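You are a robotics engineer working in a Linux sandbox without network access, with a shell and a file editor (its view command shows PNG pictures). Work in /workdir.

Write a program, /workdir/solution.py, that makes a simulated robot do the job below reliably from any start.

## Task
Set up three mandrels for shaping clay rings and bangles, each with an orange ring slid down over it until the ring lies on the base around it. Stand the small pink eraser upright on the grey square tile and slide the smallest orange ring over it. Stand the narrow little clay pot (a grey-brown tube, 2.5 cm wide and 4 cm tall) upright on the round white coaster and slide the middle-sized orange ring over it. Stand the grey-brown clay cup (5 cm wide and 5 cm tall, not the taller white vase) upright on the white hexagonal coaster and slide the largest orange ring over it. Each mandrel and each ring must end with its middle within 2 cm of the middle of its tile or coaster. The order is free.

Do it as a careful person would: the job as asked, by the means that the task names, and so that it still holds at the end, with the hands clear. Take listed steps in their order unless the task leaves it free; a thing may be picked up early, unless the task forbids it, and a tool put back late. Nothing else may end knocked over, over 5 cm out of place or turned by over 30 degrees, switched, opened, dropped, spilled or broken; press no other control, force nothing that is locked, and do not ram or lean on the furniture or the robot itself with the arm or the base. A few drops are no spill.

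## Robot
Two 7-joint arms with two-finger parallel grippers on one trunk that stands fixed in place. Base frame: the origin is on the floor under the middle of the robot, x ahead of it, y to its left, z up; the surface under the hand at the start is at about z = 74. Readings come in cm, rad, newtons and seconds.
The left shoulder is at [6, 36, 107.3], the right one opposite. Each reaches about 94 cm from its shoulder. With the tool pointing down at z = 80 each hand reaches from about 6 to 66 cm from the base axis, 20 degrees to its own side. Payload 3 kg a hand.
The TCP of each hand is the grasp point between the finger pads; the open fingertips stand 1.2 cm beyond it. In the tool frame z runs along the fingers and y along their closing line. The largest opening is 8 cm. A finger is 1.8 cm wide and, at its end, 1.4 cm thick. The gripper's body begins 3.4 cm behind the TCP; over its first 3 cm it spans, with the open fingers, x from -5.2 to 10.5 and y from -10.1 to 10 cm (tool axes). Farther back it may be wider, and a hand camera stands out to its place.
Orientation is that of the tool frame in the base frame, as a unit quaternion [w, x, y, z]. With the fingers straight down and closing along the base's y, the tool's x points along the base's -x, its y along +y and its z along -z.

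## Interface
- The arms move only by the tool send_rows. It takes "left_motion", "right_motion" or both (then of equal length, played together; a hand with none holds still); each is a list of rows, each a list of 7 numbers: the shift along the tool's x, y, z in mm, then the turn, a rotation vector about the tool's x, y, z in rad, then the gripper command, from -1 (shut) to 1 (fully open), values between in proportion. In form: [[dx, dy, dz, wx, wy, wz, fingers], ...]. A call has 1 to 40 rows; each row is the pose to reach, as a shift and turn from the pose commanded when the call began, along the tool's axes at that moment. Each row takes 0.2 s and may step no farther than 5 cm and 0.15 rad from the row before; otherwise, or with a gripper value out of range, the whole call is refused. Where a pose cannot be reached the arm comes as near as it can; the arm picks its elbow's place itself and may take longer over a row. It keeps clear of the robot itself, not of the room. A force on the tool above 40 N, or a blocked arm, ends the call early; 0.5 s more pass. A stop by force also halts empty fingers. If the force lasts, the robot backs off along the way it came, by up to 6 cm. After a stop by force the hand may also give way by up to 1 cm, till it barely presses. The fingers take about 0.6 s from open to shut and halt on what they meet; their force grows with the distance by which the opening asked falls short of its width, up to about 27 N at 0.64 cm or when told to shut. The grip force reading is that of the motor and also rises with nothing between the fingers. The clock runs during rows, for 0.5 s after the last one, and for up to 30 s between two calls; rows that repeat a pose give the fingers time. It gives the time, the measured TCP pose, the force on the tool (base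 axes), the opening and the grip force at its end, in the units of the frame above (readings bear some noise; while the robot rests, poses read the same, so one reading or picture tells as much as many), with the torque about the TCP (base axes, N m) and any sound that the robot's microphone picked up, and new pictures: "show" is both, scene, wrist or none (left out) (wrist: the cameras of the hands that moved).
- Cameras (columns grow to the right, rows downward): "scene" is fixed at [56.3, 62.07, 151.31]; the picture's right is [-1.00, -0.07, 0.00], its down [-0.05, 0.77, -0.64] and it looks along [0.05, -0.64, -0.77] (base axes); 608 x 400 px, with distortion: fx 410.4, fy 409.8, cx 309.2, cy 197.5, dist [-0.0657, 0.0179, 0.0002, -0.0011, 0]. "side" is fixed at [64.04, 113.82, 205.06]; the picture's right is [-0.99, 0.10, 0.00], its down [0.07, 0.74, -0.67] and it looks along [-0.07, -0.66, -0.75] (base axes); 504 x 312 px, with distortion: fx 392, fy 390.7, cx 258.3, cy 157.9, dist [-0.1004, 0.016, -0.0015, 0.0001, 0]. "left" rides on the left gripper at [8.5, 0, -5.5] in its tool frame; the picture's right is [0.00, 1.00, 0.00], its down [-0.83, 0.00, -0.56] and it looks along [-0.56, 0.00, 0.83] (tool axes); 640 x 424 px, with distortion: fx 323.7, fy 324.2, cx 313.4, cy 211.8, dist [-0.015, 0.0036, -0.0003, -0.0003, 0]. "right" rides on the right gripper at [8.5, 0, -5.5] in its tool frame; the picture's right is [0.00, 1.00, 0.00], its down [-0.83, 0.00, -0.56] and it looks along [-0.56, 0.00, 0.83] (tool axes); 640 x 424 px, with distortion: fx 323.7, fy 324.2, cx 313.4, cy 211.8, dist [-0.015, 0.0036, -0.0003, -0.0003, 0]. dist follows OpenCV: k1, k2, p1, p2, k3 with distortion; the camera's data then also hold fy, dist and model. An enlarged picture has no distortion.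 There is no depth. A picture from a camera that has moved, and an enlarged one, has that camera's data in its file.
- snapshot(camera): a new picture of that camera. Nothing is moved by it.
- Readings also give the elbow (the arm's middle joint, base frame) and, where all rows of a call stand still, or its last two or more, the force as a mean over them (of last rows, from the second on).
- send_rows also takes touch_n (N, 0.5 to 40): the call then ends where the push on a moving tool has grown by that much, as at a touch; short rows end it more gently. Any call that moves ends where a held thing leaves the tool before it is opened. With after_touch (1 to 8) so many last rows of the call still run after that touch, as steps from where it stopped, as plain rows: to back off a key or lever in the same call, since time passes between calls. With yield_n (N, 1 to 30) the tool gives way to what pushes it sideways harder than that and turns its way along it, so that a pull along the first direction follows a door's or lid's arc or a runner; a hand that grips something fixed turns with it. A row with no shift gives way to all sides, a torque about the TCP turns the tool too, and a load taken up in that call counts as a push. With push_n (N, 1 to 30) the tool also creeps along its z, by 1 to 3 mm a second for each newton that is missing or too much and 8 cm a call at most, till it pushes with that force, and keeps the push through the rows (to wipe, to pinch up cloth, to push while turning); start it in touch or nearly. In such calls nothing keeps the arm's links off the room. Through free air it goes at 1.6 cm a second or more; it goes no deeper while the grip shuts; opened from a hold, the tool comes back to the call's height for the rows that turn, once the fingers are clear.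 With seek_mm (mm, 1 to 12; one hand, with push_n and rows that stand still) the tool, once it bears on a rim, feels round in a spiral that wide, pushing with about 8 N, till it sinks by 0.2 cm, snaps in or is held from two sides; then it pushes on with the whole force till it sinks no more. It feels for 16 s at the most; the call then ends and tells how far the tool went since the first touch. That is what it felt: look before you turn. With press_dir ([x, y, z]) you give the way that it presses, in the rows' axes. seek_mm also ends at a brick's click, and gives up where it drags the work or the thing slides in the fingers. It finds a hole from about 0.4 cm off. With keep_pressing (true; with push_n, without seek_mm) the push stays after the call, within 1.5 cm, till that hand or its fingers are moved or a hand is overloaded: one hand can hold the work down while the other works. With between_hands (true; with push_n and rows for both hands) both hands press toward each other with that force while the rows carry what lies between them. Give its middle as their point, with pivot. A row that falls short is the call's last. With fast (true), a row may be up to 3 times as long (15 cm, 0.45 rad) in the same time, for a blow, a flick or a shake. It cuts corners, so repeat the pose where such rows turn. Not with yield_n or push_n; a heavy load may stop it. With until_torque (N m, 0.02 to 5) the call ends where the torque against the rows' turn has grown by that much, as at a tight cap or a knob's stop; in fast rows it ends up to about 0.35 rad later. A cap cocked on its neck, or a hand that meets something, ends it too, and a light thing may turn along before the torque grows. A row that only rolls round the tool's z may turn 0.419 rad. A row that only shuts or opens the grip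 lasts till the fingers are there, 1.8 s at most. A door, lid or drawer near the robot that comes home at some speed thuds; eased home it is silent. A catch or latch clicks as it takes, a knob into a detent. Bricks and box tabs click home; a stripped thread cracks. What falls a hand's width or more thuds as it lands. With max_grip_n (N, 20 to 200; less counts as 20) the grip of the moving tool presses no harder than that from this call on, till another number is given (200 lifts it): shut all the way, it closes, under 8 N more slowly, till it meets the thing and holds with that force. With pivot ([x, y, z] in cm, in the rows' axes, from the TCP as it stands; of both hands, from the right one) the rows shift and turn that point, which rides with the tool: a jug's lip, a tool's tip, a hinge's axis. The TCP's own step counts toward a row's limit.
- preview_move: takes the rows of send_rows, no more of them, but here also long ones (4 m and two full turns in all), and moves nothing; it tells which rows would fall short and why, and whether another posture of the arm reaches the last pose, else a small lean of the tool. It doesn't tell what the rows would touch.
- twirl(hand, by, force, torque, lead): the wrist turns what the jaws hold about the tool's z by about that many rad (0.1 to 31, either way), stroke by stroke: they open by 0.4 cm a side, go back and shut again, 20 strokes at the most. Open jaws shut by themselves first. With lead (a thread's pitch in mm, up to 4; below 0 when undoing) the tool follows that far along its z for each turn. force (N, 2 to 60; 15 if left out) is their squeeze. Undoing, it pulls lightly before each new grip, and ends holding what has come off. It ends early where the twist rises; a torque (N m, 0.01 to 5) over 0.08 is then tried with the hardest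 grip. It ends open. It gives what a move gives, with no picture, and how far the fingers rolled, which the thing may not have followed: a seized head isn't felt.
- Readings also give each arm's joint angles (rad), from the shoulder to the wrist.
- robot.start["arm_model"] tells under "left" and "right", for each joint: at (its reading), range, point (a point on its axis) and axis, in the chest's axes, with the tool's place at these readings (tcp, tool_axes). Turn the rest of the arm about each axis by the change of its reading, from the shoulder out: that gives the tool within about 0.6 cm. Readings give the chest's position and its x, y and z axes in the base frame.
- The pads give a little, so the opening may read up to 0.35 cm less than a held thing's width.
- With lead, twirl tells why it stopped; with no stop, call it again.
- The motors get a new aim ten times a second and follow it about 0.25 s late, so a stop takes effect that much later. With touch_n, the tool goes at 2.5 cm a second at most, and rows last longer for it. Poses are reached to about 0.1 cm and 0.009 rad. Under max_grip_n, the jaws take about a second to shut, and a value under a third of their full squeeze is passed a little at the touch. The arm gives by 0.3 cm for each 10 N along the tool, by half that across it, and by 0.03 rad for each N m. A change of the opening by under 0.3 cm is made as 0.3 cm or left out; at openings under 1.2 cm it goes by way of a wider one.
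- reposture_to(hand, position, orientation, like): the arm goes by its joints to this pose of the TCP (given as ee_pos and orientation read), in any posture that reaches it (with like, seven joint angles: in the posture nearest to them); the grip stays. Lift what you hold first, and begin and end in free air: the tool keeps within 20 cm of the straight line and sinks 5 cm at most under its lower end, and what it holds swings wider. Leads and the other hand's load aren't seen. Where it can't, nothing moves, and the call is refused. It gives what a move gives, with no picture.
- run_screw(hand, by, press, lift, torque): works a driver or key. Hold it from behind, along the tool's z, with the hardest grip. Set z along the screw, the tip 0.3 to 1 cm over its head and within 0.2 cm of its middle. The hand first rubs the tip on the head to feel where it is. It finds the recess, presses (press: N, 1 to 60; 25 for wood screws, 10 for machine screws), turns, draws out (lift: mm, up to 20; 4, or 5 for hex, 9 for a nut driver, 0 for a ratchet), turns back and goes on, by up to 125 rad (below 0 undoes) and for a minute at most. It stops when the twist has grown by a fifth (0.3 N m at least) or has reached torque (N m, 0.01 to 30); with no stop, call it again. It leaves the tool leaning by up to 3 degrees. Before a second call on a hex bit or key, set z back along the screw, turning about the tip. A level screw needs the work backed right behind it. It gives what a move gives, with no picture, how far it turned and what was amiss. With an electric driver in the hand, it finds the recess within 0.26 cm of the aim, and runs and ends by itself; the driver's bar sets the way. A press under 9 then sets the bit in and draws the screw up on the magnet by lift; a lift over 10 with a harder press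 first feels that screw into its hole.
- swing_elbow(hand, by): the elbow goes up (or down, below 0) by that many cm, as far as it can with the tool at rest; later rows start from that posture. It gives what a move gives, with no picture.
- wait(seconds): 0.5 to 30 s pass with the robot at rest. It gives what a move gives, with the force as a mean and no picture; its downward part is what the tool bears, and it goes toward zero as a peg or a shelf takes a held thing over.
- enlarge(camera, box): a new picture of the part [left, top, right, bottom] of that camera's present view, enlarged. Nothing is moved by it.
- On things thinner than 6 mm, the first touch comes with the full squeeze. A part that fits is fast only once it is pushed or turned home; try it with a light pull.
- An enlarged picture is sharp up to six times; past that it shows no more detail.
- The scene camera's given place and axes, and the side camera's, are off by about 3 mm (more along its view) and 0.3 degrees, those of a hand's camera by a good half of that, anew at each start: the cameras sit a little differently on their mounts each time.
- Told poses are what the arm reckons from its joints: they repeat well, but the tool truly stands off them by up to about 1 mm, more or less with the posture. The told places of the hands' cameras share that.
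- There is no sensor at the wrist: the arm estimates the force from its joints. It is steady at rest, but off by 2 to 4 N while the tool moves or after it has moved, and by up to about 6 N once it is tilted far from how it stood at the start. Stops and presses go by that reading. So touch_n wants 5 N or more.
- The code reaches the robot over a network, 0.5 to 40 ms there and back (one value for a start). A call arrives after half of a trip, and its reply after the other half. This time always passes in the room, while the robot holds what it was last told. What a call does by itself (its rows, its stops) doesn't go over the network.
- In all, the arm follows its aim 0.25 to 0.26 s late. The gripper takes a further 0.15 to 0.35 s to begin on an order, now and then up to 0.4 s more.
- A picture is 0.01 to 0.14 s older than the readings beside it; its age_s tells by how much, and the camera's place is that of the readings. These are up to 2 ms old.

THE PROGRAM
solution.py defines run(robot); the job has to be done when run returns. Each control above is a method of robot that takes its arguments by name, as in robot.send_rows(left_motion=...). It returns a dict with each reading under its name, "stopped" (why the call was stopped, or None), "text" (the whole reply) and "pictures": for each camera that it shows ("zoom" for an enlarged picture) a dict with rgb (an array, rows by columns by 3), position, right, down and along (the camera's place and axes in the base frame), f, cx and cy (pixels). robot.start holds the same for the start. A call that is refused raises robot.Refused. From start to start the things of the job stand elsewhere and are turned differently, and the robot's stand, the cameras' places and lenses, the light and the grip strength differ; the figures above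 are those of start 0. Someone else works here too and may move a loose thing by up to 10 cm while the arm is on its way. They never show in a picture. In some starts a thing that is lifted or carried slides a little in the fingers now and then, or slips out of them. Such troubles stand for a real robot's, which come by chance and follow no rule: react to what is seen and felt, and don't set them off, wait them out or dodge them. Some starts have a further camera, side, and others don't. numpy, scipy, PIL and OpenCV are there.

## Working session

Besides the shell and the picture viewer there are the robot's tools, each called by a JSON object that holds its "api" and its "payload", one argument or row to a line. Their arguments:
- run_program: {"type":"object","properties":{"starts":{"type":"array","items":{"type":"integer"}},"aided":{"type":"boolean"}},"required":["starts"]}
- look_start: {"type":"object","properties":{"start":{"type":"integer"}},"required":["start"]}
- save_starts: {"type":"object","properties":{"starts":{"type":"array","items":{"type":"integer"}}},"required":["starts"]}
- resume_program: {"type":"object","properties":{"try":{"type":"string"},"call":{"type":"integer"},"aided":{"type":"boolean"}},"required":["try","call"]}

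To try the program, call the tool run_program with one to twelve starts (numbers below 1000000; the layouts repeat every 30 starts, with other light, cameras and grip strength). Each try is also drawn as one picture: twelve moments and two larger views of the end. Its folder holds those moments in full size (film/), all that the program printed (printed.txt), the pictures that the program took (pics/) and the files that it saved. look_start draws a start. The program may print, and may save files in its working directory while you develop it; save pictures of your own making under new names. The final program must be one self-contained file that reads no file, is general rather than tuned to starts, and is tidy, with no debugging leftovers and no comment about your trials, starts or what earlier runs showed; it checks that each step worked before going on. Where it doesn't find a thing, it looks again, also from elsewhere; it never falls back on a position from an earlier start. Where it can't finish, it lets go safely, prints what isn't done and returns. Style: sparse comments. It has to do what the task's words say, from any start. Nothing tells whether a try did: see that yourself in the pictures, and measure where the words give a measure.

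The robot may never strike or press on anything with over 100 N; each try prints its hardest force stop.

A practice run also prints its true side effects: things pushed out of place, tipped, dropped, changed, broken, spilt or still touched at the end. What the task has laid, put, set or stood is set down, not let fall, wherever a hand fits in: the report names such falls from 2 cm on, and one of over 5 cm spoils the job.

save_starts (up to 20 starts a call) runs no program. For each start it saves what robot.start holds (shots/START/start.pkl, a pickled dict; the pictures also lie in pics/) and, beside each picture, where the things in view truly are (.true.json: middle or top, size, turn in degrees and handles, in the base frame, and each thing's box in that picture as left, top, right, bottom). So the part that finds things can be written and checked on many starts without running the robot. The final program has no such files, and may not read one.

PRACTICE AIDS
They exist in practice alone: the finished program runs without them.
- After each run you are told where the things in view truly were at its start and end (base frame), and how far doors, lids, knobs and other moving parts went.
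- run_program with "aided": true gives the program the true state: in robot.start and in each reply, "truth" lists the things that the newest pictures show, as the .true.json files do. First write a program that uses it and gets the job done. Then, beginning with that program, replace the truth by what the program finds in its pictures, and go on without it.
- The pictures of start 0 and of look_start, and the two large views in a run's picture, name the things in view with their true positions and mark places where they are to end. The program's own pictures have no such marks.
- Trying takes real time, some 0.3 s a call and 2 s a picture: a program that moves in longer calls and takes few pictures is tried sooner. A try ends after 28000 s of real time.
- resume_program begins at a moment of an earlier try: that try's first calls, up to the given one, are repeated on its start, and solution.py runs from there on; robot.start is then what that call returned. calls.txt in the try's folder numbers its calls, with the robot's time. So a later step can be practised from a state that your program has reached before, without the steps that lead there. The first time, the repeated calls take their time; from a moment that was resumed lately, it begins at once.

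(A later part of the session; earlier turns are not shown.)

{"api": "run_program", "payload": {
  "starts": [1],
  "aided": true
}}

```text
start 1: the program ran to its end; ended at 59 s after 41 calls; force stops 0; side effects: none; picture: runs/004_start1/film.png
truly, at the start (base frame, cm): pink eraser middle [44.5, -17.9, 75.2], turned -90.0 degrees; damp clay tile middle [57.5, -9.0, 74.3], turned -90.0 degrees; small shaping ring middle [66.0, 10.0, 75.0], turned -90.0 degrees; tall clay pot middle [37.2, 9.0, 76.1], turned -90.0 degrees; round clay coaster middle [53.0, 0.5, 74.3], turned -90.0 degrees; medium shaping ring middle [66.0, 18.0, 75.0], turned -90.0 degrees; damp clay cup middle [31.0, -11.0, 76.6], turned -90.0 degrees; hexagonal clay coaster middle [63.0, 0.0, 74.3], turned -90.0 degrees; large shaping ring middle [64.0, 27.0, 75.0], turned -90.0 degrees; back end flap middle [69.2, -31.1, 88.3], turned to 48.0 degrees (shut -90.0, open 48.0); near side flap middle [53.9, -22.6, 87.1], turned to 78.0 degrees (shut -90.0, open 78.0); packing paper middle [63.7, -34.2, 81.2], its own corners [[63.0, -28.4, 74.4], [61.1, -37.9, 74.4], [61.1, -38.0, 85.9], [63.5, -28.2, 86.8]], 11% lying open; far side flap middle [55.8, -40.7, 89.4], turned to 26.0 degrees (shut -90.0, open 26.0); cardboard box middle [54.9, -32.7, 80.2], turned -84.0 degrees; ball stylus middle [52.1, 24.2, 74.5], turned -61.0 degrees; clay pack middle [56.1, -32.5, 77.4], turned -83.0 degrees
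truly, at the end (base frame, cm): pink eraser middle [44.5, -17.9, 75.2], turned -90.0 degrees; damp clay tile middle [57.5, -9.0, 74.3], turned -90.0 degrees; small shaping ring middle [66.0, 10.0, 75.0], turned -90.0 degrees; tall clay pot middle [37.2, 9.0, 76.1], turned -90.0 degrees; round clay coaster middle [53.0, 0.5, 74.3], turned -90.0 degrees; medium shaping ring middle [66.0, 18.0, 75.0], turned -90.0 degrees; damp clay cup middle [31.0, -11.0, 76.6], turned -90.0 degrees; hexagonal clay coaster middle [63.0, 0.0, 74.3], turned -90.0 degrees; large shaping ring middle [64.0, 27.0, 75.0], turned -90.0 degrees; near side flap middle [53.9, -22.6, 87.1], turned to 78.0 degrees (shut -90.0, open 78.0); front end flap middle [41.8, -34.1, 89.2], turned to 22.0 degrees (shut -90.0, open 22.0); steel pottery rib middle [42.5, -3.9, 74.1], turned -90.0 degrees; green clay shaper middle [36.1, -15.9, 74.5], turned -4.0 degrees; clay coil middle [40.8, -1.0, 74.5], turned -132.0 degrees; round sponge middle [32.1, -19.7, 76.6]; clay crumb middle [51.6, -9.7, 74.3], turned -50.0 degrees
truly, parts that move: back end flap turns from -90 (shut) to 48 (open) degrees: 48 at the start, 48 to 48 on the way, 48 at the end; near side flap turns from -90 (shut) to 78 (open) degrees: 78 at the start, 78 to 78 on the way, 78 at the end; far side flap turns from -90 (shut) to 26 (open) degrees: 26 at the start, 26 to 26 on the way, 26 at the end; front end flap turns from -90 (shut) to 22 (open) degrees: 22 at the start, 22 to 22 on the way, 22 at the end
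0.099, 0.99, 0.473]
right_elbow: [4.88, -33.61, 139.9]
left joints allow a turn about the tool's z of: [5.061, -2.269]
chest position: [0.01, -0.0, 107.29]
chest axes: [[1.0, 0.0, 0.0], [0.0, 1.0, 0.0001], [0.0, -0.0001, 1.0]]
stopped in row 5 (left hand): the force on the tool changed by as much as was asked; the commanded pose now lies on the row's line, as far along as the tool got
move left [ 60  20 100] err [ 2.54 -0.01  0.12] 0.1 None F [-1.0, -1.8, -2.7] w 0.0 21.9 [-1.599, -0.614, 1.859, 2.548, -0.094, -0.571, 0.735]
move left [ 50  22 100] err [-0.04 -0.04 -0.02] 0.26 None F [0.4, 0.8, 0.7] w 7.97 0.0 [-0.431, -0.218, 0.733, 2.452, 0.19, 0.86, 0.164]
move right [ 50  -8 108] err [0.04 0.01 0.03] 0.11 None F [-0.2, -0.9, -1.2] w 0.0 22.0 [0.337, -0.084, 0.225, 2.142, 0.023, 1.082, -1.021]
move right [ 50  -8 108] err [ 0.   -0.04  0.  ] 0.27 None F [-1.3, 1.6, -2.5] w 0.0 21.9 [0.393, -0.166, -0.045, 2.398, 1.229, 0.96, -2.016]
move left [ 50  22 106] err [ 0.02  0.01 -0.03] 0.53 None F [1.3, -1.2, 0.2] w 7.97 0.1 [-0.442, -0.318, 0.71, 2.36, 0.237, 1.044, 0.129]
move left [ 50  22 106] err [ 0.01  0.03 -0.02] 0.2 None F [0.8, -0.4, 0.8] w 7.97 0.0 [-0.696, -0.419, 0.937, 2.354, 0.379, 1.077, 1.578]
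move left [ 50  22 106] err [ 0.03 -0.02  0.06] 0.16 None F [0.5, -0.8, 0.2] w 7.97 0.1 [-0.408, -0.314, 0.681, 2.363, 0.23, 1.037, 0.129]
move right [ 50  -8 108] err [ 0.03  0.   -0.03] 0.34 None F [-1.7, -0.8, 0.9] w 0.0 22.2 [0.335, -0.089, 0.225, 2.149, 0.024, 1.073, -1.023]
move right [ 45 -25 108] err [-0.06  0.07  0.02] 0.51 None F [-1.0, 0.5, -0.3] w 0.0 22.1 [0.068, -0.447, 0.194, 2.494, 0.093, 1.1, 0.201]
move left [60 18 86] err [-0.07 -0.03 -0.07] 0.5 None F [1.7, -0.5, 1.0] w 7.97 0.0 [-0.304, 0.473, 0.621, 2.136, -0.438, 0.658, 0.613]
move left [56  0 88] err [ 0.02 -0.08 -0.02] 0.26 None F [0.7, 0.7, 2.0] w 7.97 0.0 [0.019, 0.562, 0.644, 1.943, -0.471, 0.791, 0.93]
move left [ 50  25 105] err [ 0.    0.01 -0.01] 0.16 None F [0.4, -0.2, -0.8] w 7.97 0.0 [-0.417, -0.319, 0.634, 2.407, 0.222, 1.005, 0.073]
move right [ 42 -10 100] err [-0.04  0.05  0.04] 0.23 None F [-0.2, -2.9, 0.4] w 0.0 21.4 [0.187, -0.237, 0.438, 2.508, 0.131, 0.852, 0.527]
move right [ 46 -10  90] err [ 0.03 -0.04 -0.02] 0.16 None F [-0.3, -1.3, 1.4] w 0.0 21.6 [0.14, 0.089, 0.429, 2.475, -0.068, 0.583, 0.625]
move right [ 42 -10 100] err [ 0.04 -0.03  0.08] 0.11 None F [-1.8, -1.2, -0.3] w 0.0 22.0 [0.182, -0.236, 0.442, 2.505, 0.131, 0.859, 0.525]
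117.49096274375916
```

```bash
cd /workdir; cat runs/004_start1/printed.txt | head -30; cat > dev/ml.py <<'E'
import sys,pickle,cv2,numpy as np
L=pickle.load(open(sys.argv[1]+'/log.pkl','rb'))
idx=[int(a) for a in sys.argv[3:]] or range(len(L))
ims=[]
for i in idx:
    im=cv2.resize(L[i]['pic']['rgb'][:,:,::-1],(640,424)).copy(); cv2.putText(im,f"{i} {L[i]['tag']} {L[i]['cam']}",(5,20),0,.6,(0,255,0),2); ims.append(im)
while len(ims)%3: ims.append(ims[0]*0)
cv2.imwrite(sys.argv[2],np.vstack([np.hstack(ims[i:i+3]) for i in range(0,len(ims),3)]))
E
python3 dev/ml.py runs/004_start1 dev/m1.png 0 1 2 3 4 5 6 7 8; python3 dev/ml.py runs/004_start1 dev/m2.png 9 10 11 12 13 14 15 16 17
```

```text
move left [ 40  25 106] err [ 0.01 -0.05  0.02] 0.29 None F [1.2, 1.1, 1.2] w 0.0 21.6 [0.15, -0.194, 0.08, 2.281, 0.141, 1.632, 0.195]
move right [ 40 -25 106] err [-0.01  0.07 -0.02] 0.36 None F [-0.6, -0.8, 0.4] w 0.0 22.4 [0.141, -0.195, 0.091, 2.285, 0.143, 1.627, 0.194]
move left [ 46  14 106] err [-0.05  0.07 -0.03] 0.57 None F [0.0, 1.6, 2.0] w 0.0 21.9 [0.232, 0.082, 0.173, 1.97, 0.209, 1.651, 0.36]
move right [ 46 -16 106] err [-0.04 -0.03 -0.01] 0.22 None F [-1.8, -0.5, -0.6] w 0.0 21.9 [0.206, 0.058, 0.164, 1.998, 0.199, 1.648, 0.33]
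move left [ 50  25 106] err [-0.01  0.03  0.01] 0.32 None F [1.3, -0.3, 1.3] w 0.0 21.9 [0.134, -0.068, 0.077, 2.133, 0.077, 1.414, 0.187]
move right [ 50  -6 106] err [-0.03  0.1   0.  ] 0.39 None F [-4.3, -0.2, -1.1] w 0.0 22.2 [0.307, 0.148, 0.243, 1.876, 0.147, 1.424, 0.503]
move left [ 50   5 106] err [-0.03 -0.07  0.02] 0.12 None F [0.1, 0.5, 0.2] w 0.0 21.3 [0.314, 0.164, 0.25, 1.857, 0.148, 1.424, 0.524]
move right [ 50 -28 106] err [-0.02 -0.12 -0.01] 0.4 None F [-0.1, 0.6, -0.2] w 0.0 22.1 [0.103, -0.082, 0.051, 2.15, 0.056, 1.415, 0.138]
move left [ 36   5 106] err [0.01 0.03 0.  ] 0.39 None F [0.6, 1.3, 0.4] w 0.0 22.5 [0.365, -0.145, 0.305, 2.225, 0.309, 1.41, 0.559]
move right [ 36 -35 106] err [-0.07  0.03  0.08] 0.24 None F [-1.1, -1.9, -0.5] w 0.0 21.8 [0.045, -0.471, -0.019, 2.529, 0.007, 1.524, 0.031]
move left [ 45  30 105] err [ 0.1  -0.02  0.03] 0.26 None F [0.7, 0.4, -1.0] w 0.0 22.2 [0.12, -0.442, 0.031, 2.58, 0.016, 1.005, 0.138]
move right [ 45 -12 105] err [-0.09  0.07  0.  ] 0.26 None F [-1.1, -0.7, -0.3] w 0.0 21.7 [0.22, -0.258, 0.321, 2.398, 0.099, 0.99, 0.473]
move left [ 62  20 100] err [ 0.03 -0.03 -0.11] 0.3 None F [-1.3, -0.7, -2.3] w 0.0 22.0 [-1.6, -0.583, 1.892, 2.564, -0.021, -0.574, 0.658]
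move left [ 80  20 100] err [-6.48  0.   -0.04] 0.25 stopped in row 5 (left hand): the force on the tool changed by as much as was asked; the commanded pose now lies on the row's line, as far along as the tool got F [-2.9, 0.1, -2.6] w 0.0 21.7 [-2.033, -0.675, 2.157, 2.175, -0.192, -0.459, 0.759]
t: 21.9
left_ee_pos: [73.52, 20.0, 99.96]
left_orientation: [0.498, 0.0, 0.867, 0.0]
left_force: [-2.9, 0.1, -2.6]
left_torque: [0.05, -0.38, -0.12]
left_width: 0.0
left_finger_force: 21.7
left_joint angles: [-2.033, -0.675, 2.157, 2.175, -0.192, -0.459, 0.759]
left_elbow: [22.61, 18.21, 129.1]
right_ee_pos: [44.94, -11.95, 105.0]
right_orientation: [0.001, -0.001, 1.0, 0.002]
right_force: [0.2, -1.6, -2.3]
right_torque: [0.24, 0.0, -0.01]
right_width: 0.0
right_finger_force: 21.6
right_joint angles: [0.22, -0.258, 0.321, 2.398, 0.099, 0.99, 0.473]
```

View /workdir/dev/m1.png

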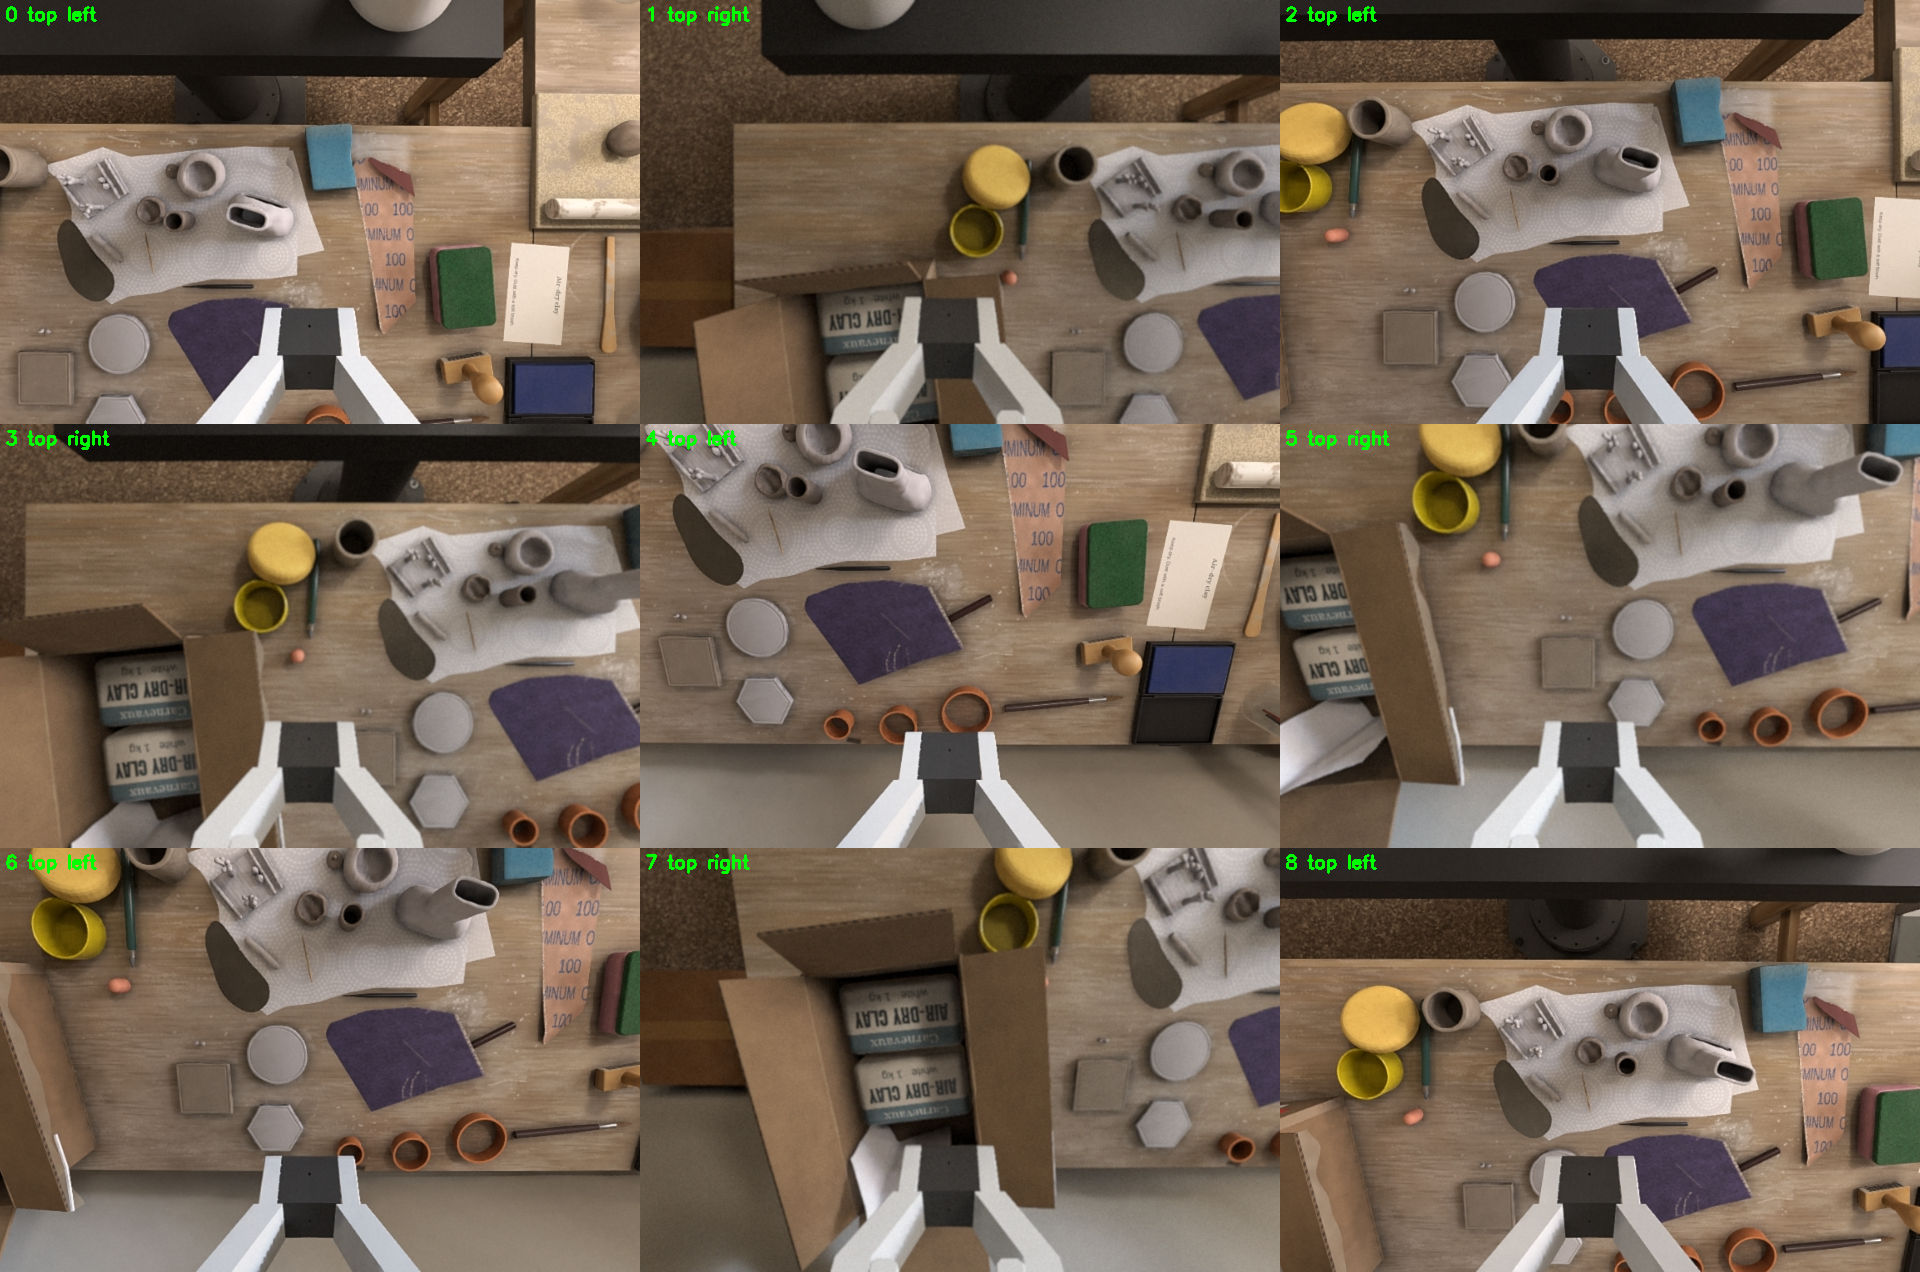

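View /workdir/dev/m2.png

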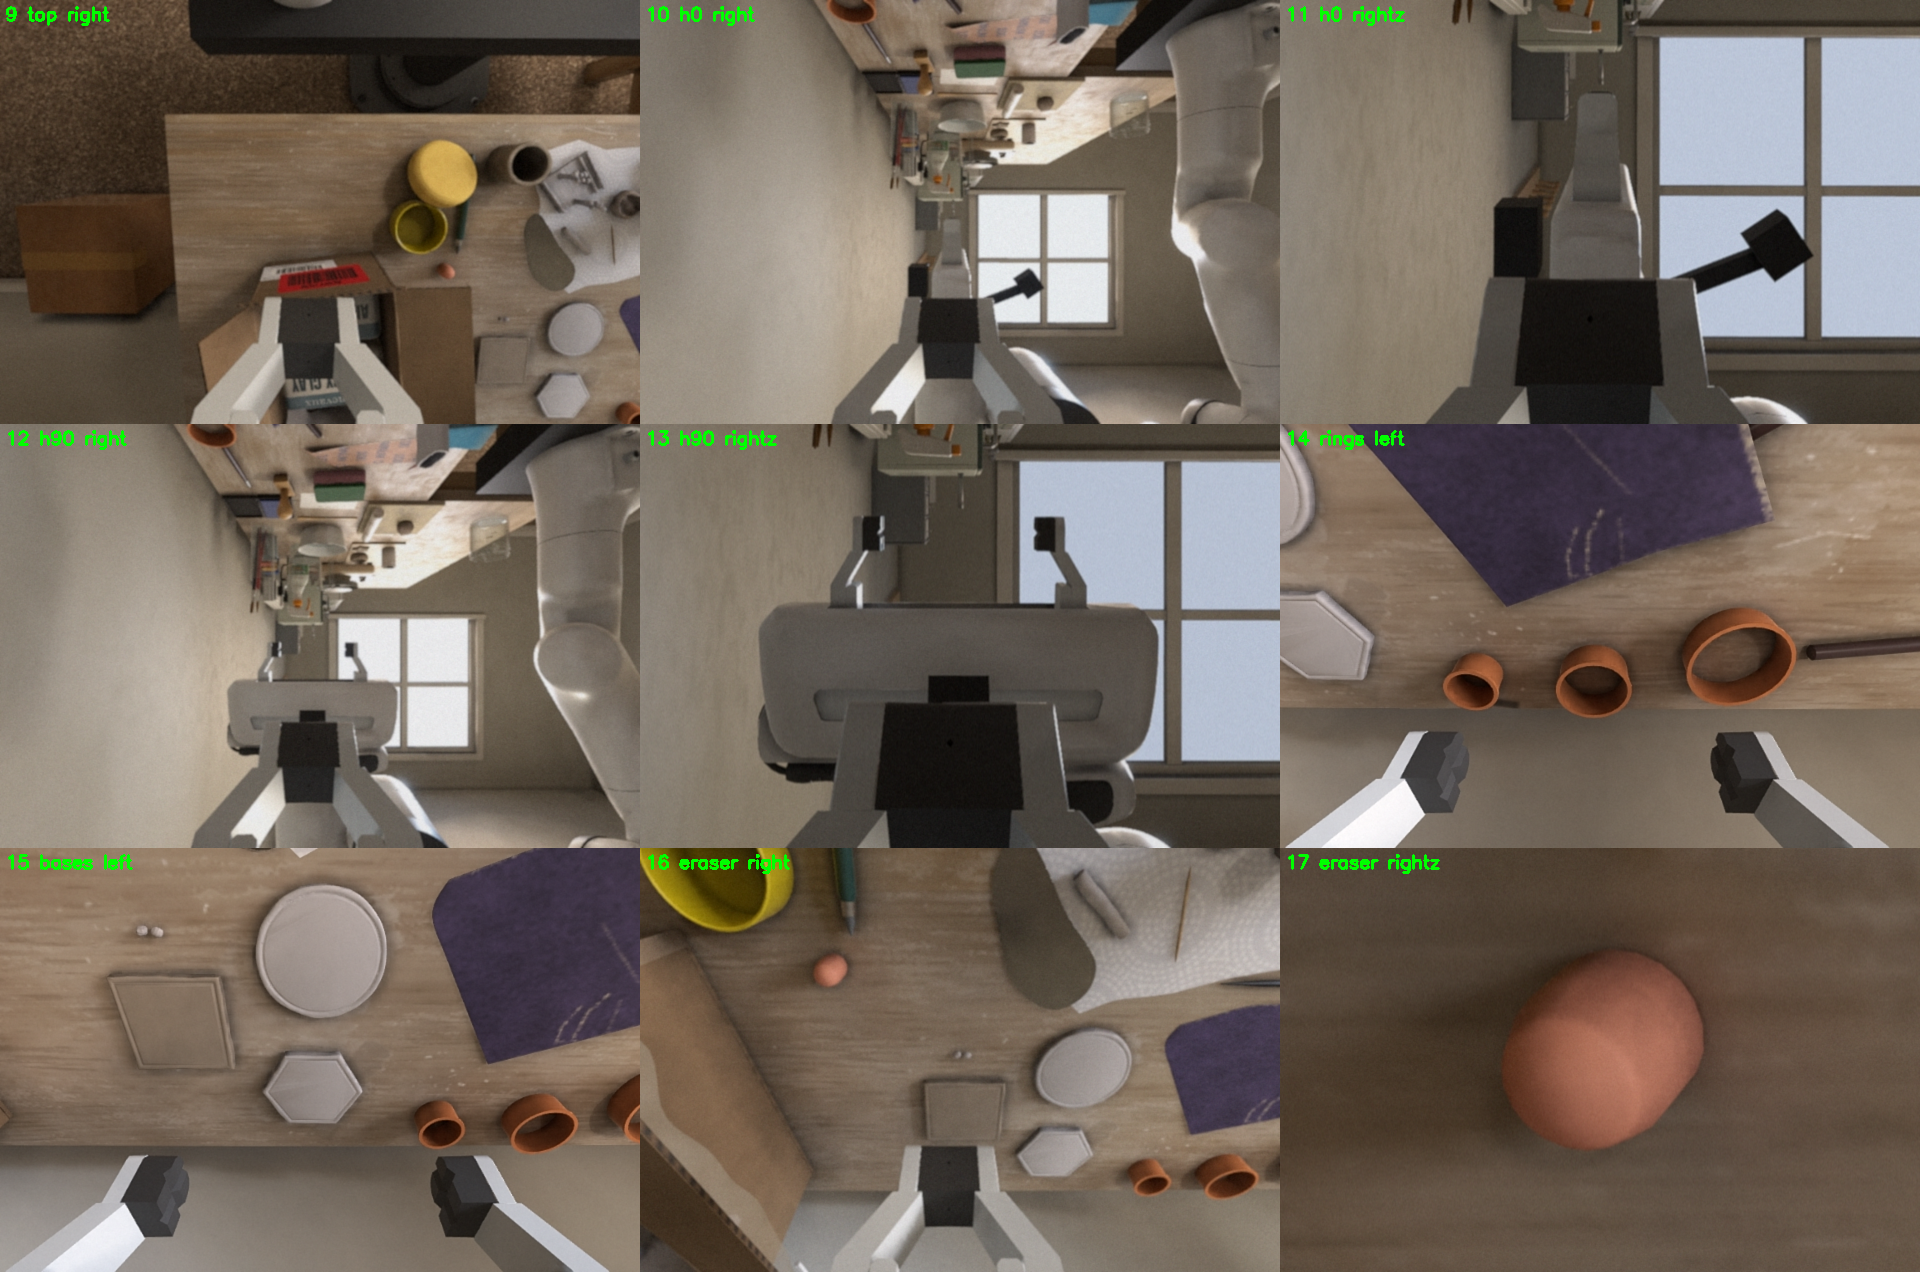

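```bash
cd /workdir; cat > dev/vis.py <<'E'
import numpy as np,cv2,pickle,sys
def project(c,P):
    d=np.asarray(P,float)-c['position']; z=d@c['along']
    x=(d@c['right'])/z; y=(d@c['down'])/z
    k=c.get('dist')
    if k is not None:
        r=x*x+y*y; g=1+k[0]*r+k[1]*r*r
        x,y=x*g+2*k[2]*x*y+k[3]*(r+2*x*x),y*g+k[2]*(r+2*y*y)+2*k[3]*x*y
    return np.stack([c['cx']+c['f']*x,c['cy']+c.get('fy',c['f'])*y],-1)
def plane(c,o,a,b,W,H,s):
    u,v=np.meshgrid((np.arange(W*s)/s-W/2),(np.arange(H*s)/s-H/2))
    P=np.array(o,float)+u[...,None]*np.array(a)+v[...,None]*np.array(b)
    m=project(c,P).astype(np.float32)
    im=cv2.remap(c['rgb'][:,:,::-1],m[...,0],m[...,1],cv2.INTER_CUBIC)
    return im
def grid(im,W,H,s):
    im=im.copy()
    for i in range(-W//2,W//2+1):
        for j in range(-H//2,H//2+1):
            cv2.circle(im,(int((i+W/2)*s),int((j+H/2)*s)),2 if i%5==0 and j%5==0 else 1,(0,255,0) if (i or j) else (0,0,255),-1)
    return im
E
python3 - <<'E'
import sys; sys.path.insert(0,'dev')
from vis import *
L=pickle.load(open('runs/004_start1/log.pkl','rb'))
g=lambda im:(255*(im/255.)**.6).astype(np.uint8)
a=grid(g(plane(L[11]['pic'],np.array(L[11]['st']['left_ee_pos'])+[0,0,4],[1,0,0],[0,0,-1],24,16,36)),24,16,36)
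b=grid(g(plane(L[13]['pic'],np.array(L[13]['st']['left_ee_pos'])+[0,0,4],[1,0,0],[0,0,-1],24,16,36)),24,16,36)
c=grid(plane(L[14]['pic'],[66,18,76],[0,1,0],[1,0,0],28,16,36)[:,:],28,16,36)[:,72:-72]
d=grid(plane(L[15]['pic'],[58,-3,74.7],[0,1,0],[1,0,0],24,20,36),24,20,36)[72:-72]
cv2.imwrite('dev/m1.png',np.vstack([np.hstack([a,b]),np.hstack([c,d])]))
L=pickle.load(open('runs/003_start2/log.pkl','rb'))
for i,l in enumerate(L): print(i,l['tag'],l['cam'])
a=grid(g(plane(L[1]['pic'],np.array(L[1]['st']['left_ee_pos'])+[0,0,15],[1,0,0],[0,0,-1],40,40,22)),40,40,22)
b=grid(g(plane(L[2]['pic'],np.array(L[2]['st']['left_ee_pos'])+[0,0,15],[1,0,0],[0,0,-1],40,40,22)),40,40,22)
cv2.imwrite('dev/m2.png',np.hstack([a,b]))
E
```

```text
0 a scenez
1 hand0 right
2 hand-90 right
3 b scenez
4 hand90 right
5 c scenez
6 top left
7 top right
8 finger leftz
9 z leftz
```

View /workdir/dev/m1.png

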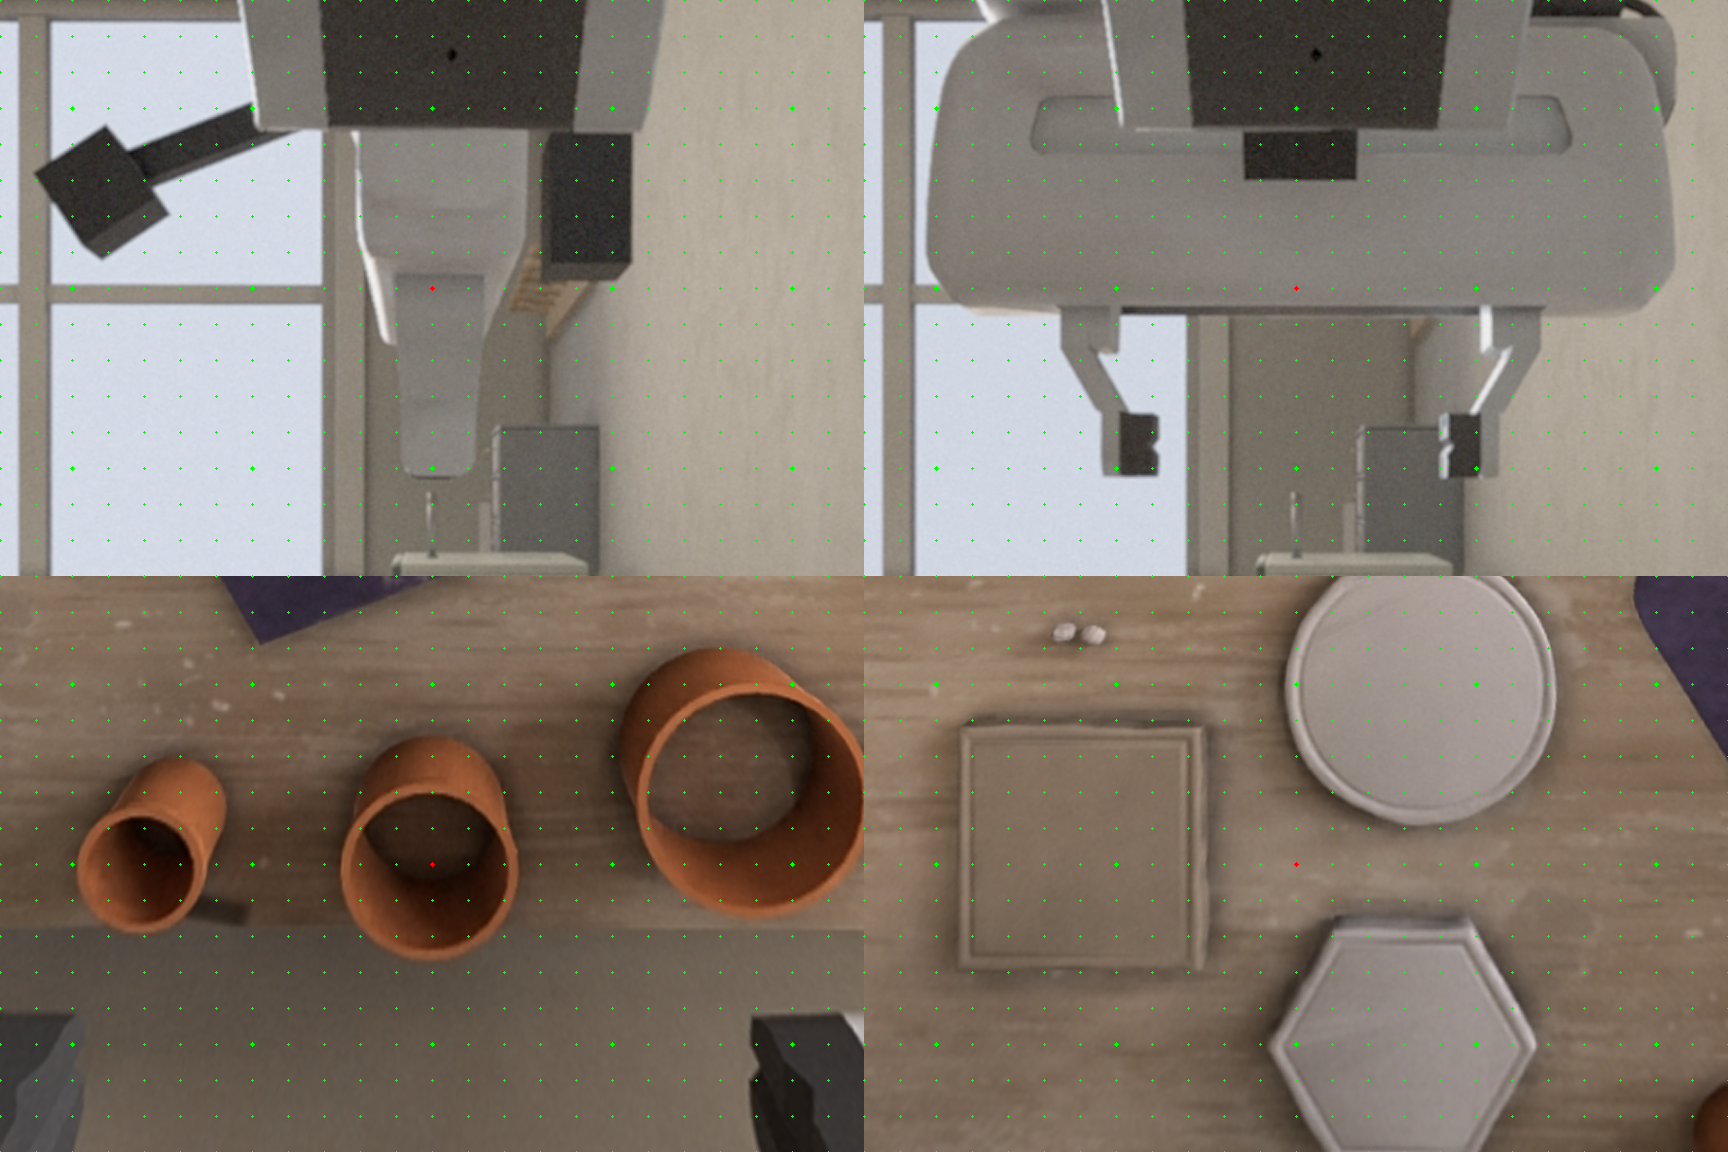

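View /workdir/dev/m2.png

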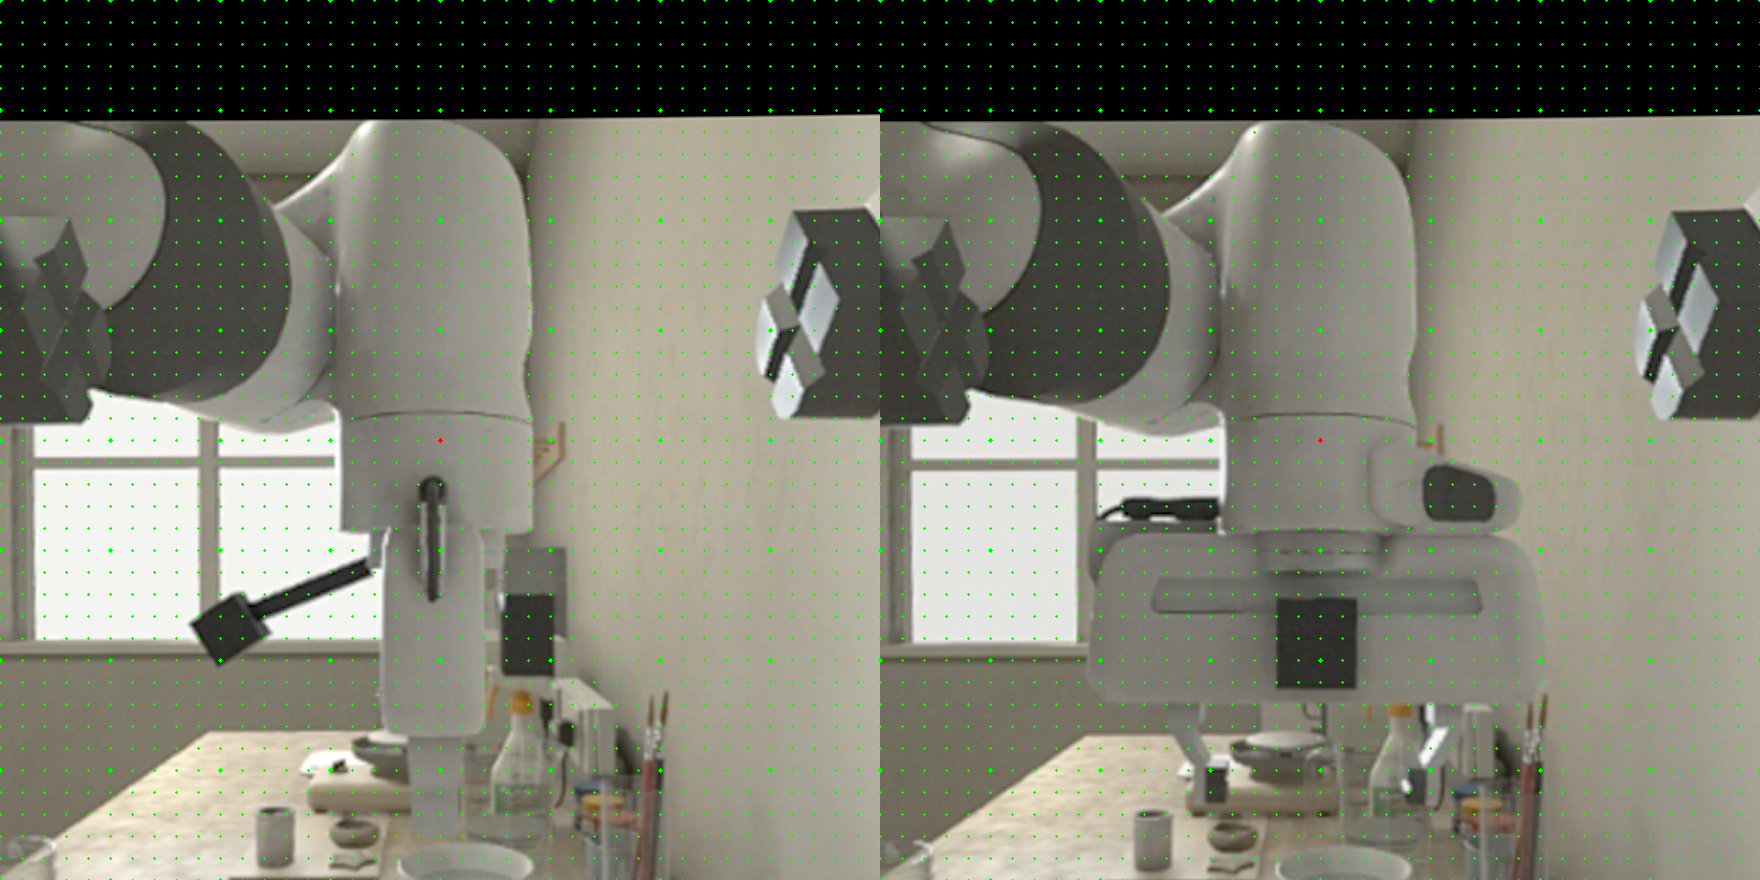

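```bash
cd /workdir; cat > dev/truth.py <<'E'
import json,glob,numpy as np
NAMES={'eraser':'pink eraser','pot':'tall clay pot','cup':'damp clay cup','tile':'damp clay tile','round':'round clay coaster','hex':'hexagonal clay coaster','small':'small shaping ring','middle':'medium shaping ring','large':'large shaping ring'}
def truth(s):
    T={}
    for k in (s%30,s%30+30):
        for f in glob.glob(f'/workdir/shots/{k}/pics/*.true.json'):
            for t in json.load(open(f))['things']: T.setdefault(t['name'],t)
    return T
def offset(s):
    T=truth(s)
    for n,c in (('near side flap',(53.9,-22.6)),('cardboard box',(54.9,-32.7)),('ball stylus',(52.1,24.2)),('clay chiminea',(36.5,18.5)),('front end flap',(41.8,-34.1)),('far side flap',(55.8,-40.7)),('back end flap',(69.2,-31.1)),('yellow slip cup',(38.5,-22.1))):
        if n in T: return np.round(np.array(T[n]['centre'][:2])-c,1)
E
cat > dev/edge.py <<'E'
import sys; sys.path.insert(0,'dev')
from vis import *; from truth import *
from scipy import ndimage as ni
def far_edge(cams):
    xs=np.arange(40,110,.2); ys=np.arange(-40,50,.25)
    X,Y=np.meshgrid(xs,ys,indexing='ij')
    P=np.stack([X,Y,X*0+74],-1)
    S=0;N=0;TX=0
    for c in cams:
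        m=project(c,P).astype(np.float32)
        H,W=c['rgb'].shape[:2]
        ok=(m[...,0]>2)&(m[...,0]<W-3)&(m[...,1]>2)&(m[...,1]<H-3)
        ok&=~((m[...,1]>285)&(abs(m[...,0]-320)>95))
        im=np.log(cv2.remap(c['rgb'].astype(np.float32),m[...,0],m[...,1],cv2.INTER_LINEAR)+12)
        im=cv2.GaussianBlur(im,(0,0),sigmaX=4,sigmaY=.8)
        g=np.linalg.norm(im[4:]-im[:-4],axis=-1); g=np.pad(g,((2,2),(0,0)))
        ok=ni.binary_erosion(ok,iterations=4)
        S=S+(np.minimum(g,.15)*ok).sum(1); N=N+ok.sum(1)
    return xs,S/(N+40)
import matplotlib
E
python3 -c "import matplotlib; print(matplotlib.__version__)"; python3 -c "import numba" ; python3 -c "import skimage"; python3 -c "import torch"; python3 - <<'E'
import sys; sys.path.insert(0,'/workdir/dev')
from truth import *
print([(s,tuple(offset(s).tolist())) for s in range(30)])
E
```

```text
[(0, (5.0, 5.0)), (1, (0.0, 0.0)), (2, (0.0, 0.0)), (3, (0.0, 0.0)), (4, (10.0, 5.0)), (5, (0.0, 0.0)), (6, (10.0, 10.0)), (7, (15.0, 5.0)), (8, (0.0, 10.0)), (9, (10.0, 0.0)), (10, (0.0, 0.0)), (11, (0.0, 0.0)), (12, (-5.0, 0.0)), (13, (0.0, 0.0)), (14, (0.0, 0.0)), (15, (0.0, 0.0)), (16, (-5.0, 0.0)), (17, (5.0, 0.0)), (18, (0.0, 5.0)), (19, (5.0, 0.0)), (20, (5.0, 5.0)), (21, (0.0, 0.0)), (22, (5.0, 0.0)), (23, (0.0, 0.0)), (24, (-5.0, 5.0)), (25, (5.0, 5.0)), (26, (-5.0, 10.0)), (27, (0.0, 10.0)), (28, (5.0, 10.0)), (29, (0.0, 0.0))]Traceback (most recent call last):
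  File "<string>", line 1, in <module>
    import matplotlib; print(matplotlib.__version__)
    ^^^^^^^^^^^^^^^^^
ModuleNotFoundError: No module named 'matplotlib'
Traceback (most recent call last):
  File "<string>", line 1, in <module>
    import numba
ModuleNotFoundError: No module named 'numba'
Traceback (most recent call last):
  File "<string>", line 1, in <module>
    import skimage
ModuleNotFoundError: No module named 'skimage'
Traceback (most recent call last):
  File "<string>", line 1, in <module>
    import torch
ModuleNotFoundError: No module named 'torch'
```

```bash
cd /workdir; sed -i '$d' dev/edge.py; cat >> dev/edge.py <<'E'
from scipy.signal import find_peaks
for s in range(40):
    d=pickle.load(open(f'shots/{s}/start.pkl','rb'))
    xs,p=far_edge([d['pictures']['left'],d['pictures']['right']])
    q=p-ni.median_filter(p,15)
    k,_=find_peaks(q); k=k[np.argsort(-q[k])][:3]
    print(s,70+offset(s)[0],[(round(float(xs[i]),1),round(float(q[i]),3),round(float(p[i]),3)) for i in k])
E
python3 dev/edge.py
```

```text
0 75.0 [(74.6, 0.024, 0.106), (40.8, 0.016, 0.066), (43.4, 0.015, 0.078)]
1 70.0 [(69.4, 0.037, 0.12), (47.8, 0.02, 0.074), (74.4, 0.015, 0.094)]
2 70.0 [(69.4, 0.045, 0.123), (74.6, 0.023, 0.096), (71.0, 0.016, 0.093)]
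3 70.0 [(69.4, 0.019, 0.115), (51.6, 0.018, 0.07), (52.0, 0.017, 0.079)]
4 80.0 [(79.6, 0.029, 0.109), (48.2, 0.021, 0.098), (54.6, 0.013, 0.085)]
5 70.0 [(69.8, 0.031, 0.127), (44.2, 0.014, 0.079), (62.4, 0.013, 0.082)]
6 80.0 [(79.8, 0.038, 0.105), (83.6, 0.014, 0.065), (54.2, 0.014, 0.11)]
7 85.0 [(84.6, 0.026, 0.103), (79.4, 0.021, 0.102), (71.8, 0.015, 0.085)]
8 70.0 [(69.4, 0.029, 0.113), (47.8, 0.015, 0.09), (46.6, 0.014, 0.085)]
9 80.0 [(79.6, 0.052, 0.12), (84.2, 0.017, 0.078), (54.8, 0.014, 0.085)]
10 70.0 [(74.2, 0.012, 0.09), (69.2, 0.011, 0.101), (67.6, 0.01, 0.084)]
11 70.0 [(69.4, 0.026, 0.117), (74.2, 0.018, 0.106), (71.2, 0.015, 0.107)]
12 65.0 [(64.2, 0.041, 0.123), (52.2, 0.015, 0.086), (57.6, 0.014, 0.092)]
13 70.0 [(69.4, 0.044, 0.119), (40.8, 0.035, 0.086), (64.2, 0.015, 0.099)]
14 70.0 [(69.6, 0.038, 0.122), (42.2, 0.019, 0.092), (54.6, 0.017, 0.082)]
15 70.0 [(69.6, 0.033, 0.108), (70.2, 0.024, 0.099), (79.8, 0.012, 0.059)]
16 65.0 [(65.2, 0.035, 0.132), (62.8, 0.014, 0.099), (59.6, 0.014, 0.089)]
17 75.0 [(74.6, 0.037, 0.107), (75.0, 0.036, 0.106), (43.2, 0.022, 0.087)]
18 70.0 [(40.8, 0.027, 0.074), (69.4, 0.022, 0.106), (70.0, 0.015, 0.105)]
19 75.0 [(74.6, 0.034, 0.115), (46.4, 0.026, 0.076), (49.2, 0.016, 0.084)]
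20 75.0 [(74.6, 0.03, 0.101), (57.2, 0.022, 0.091), (43.0, 0.018, 0.078)]
21 70.0 [(69.6, 0.036, 0.122), (46.8, 0.022, 0.073), (62.6, 0.013, 0.092)]
22 75.0 [(74.4, 0.054, 0.116), (74.8, 0.054, 0.116), (49.2, 0.018, 0.087)]
23 70.0 [(69.4, 0.026, 0.113), (74.2, 0.017, 0.094), (45.0, 0.016, 0.06)]
24 65.0 [(64.2, 0.027, 0.103), (66.2, 0.013, 0.111), (66.8, 0.012, 0.088)]
25 75.0 [(74.4, 0.026, 0.108), (43.4, 0.016, 0.09), (61.6, 0.014, 0.077)]
26 65.0 [(64.6, 0.034, 0.124), (69.8, 0.021, 0.093), (66.2, 0.014, 0.104)]
27 70.0 [(69.8, 0.031, 0.108), (62.8, 0.018, 0.093), (59.0, 0.016, 0.08)]
28 75.0 [(74.6, 0.049, 0.118), (41.0, 0.025, 0.096), (61.6, 0.018, 0.082)]
29 70.0 [(69.6, 0.028, 0.124), (74.6, 0.02, 0.103), (71.4, 0.019, 0.118)]
30 75.0 [(74.4, 0.023, 0.114), (47.6, 0.018, 0.11), (45.2, 0.013, 0.098)]
31 70.0 [(69.6, 0.017, 0.116), (96.8, 0.011, 0.035), (67.8, 0.01, 0.087)]
32 70.0 [(69.8, 0.047, 0.119), (46.6, 0.02, 0.085), (54.6, 0.011, 0.069)]
33 70.0 [(69.8, 0.038, 0.126), (47.8, 0.021, 0.075), (67.8, 0.012, 0.086)]
34 80.0 [(79.6, 0.033, 0.125), (46.2, 0.026, 0.108), (56.4, 0.016, 0.103)]
35 70.0 [(69.2, 0.021, 0.126), (74.0, 0.017, 0.105), (67.4, 0.011, 0.089)]
36 80.0 [(79.8, 0.022, 0.099), (54.4, 0.021, 0.103), (48.4, 0.013, 0.08)]
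37 85.0 [(84.4, 0.033, 0.117), (79.4, 0.018, 0.1), (55.8, 0.016, 0.095)]
38 70.0 [(69.6, 0.03, 0.118), (44.4, 0.02, 0.086), (41.2, 0.017, 0.087)]
39 80.0 [(79.8, 0.058, 0.115), (54.4, 0.022, 0.088), (66.8, 0.014, 0.08)]
```

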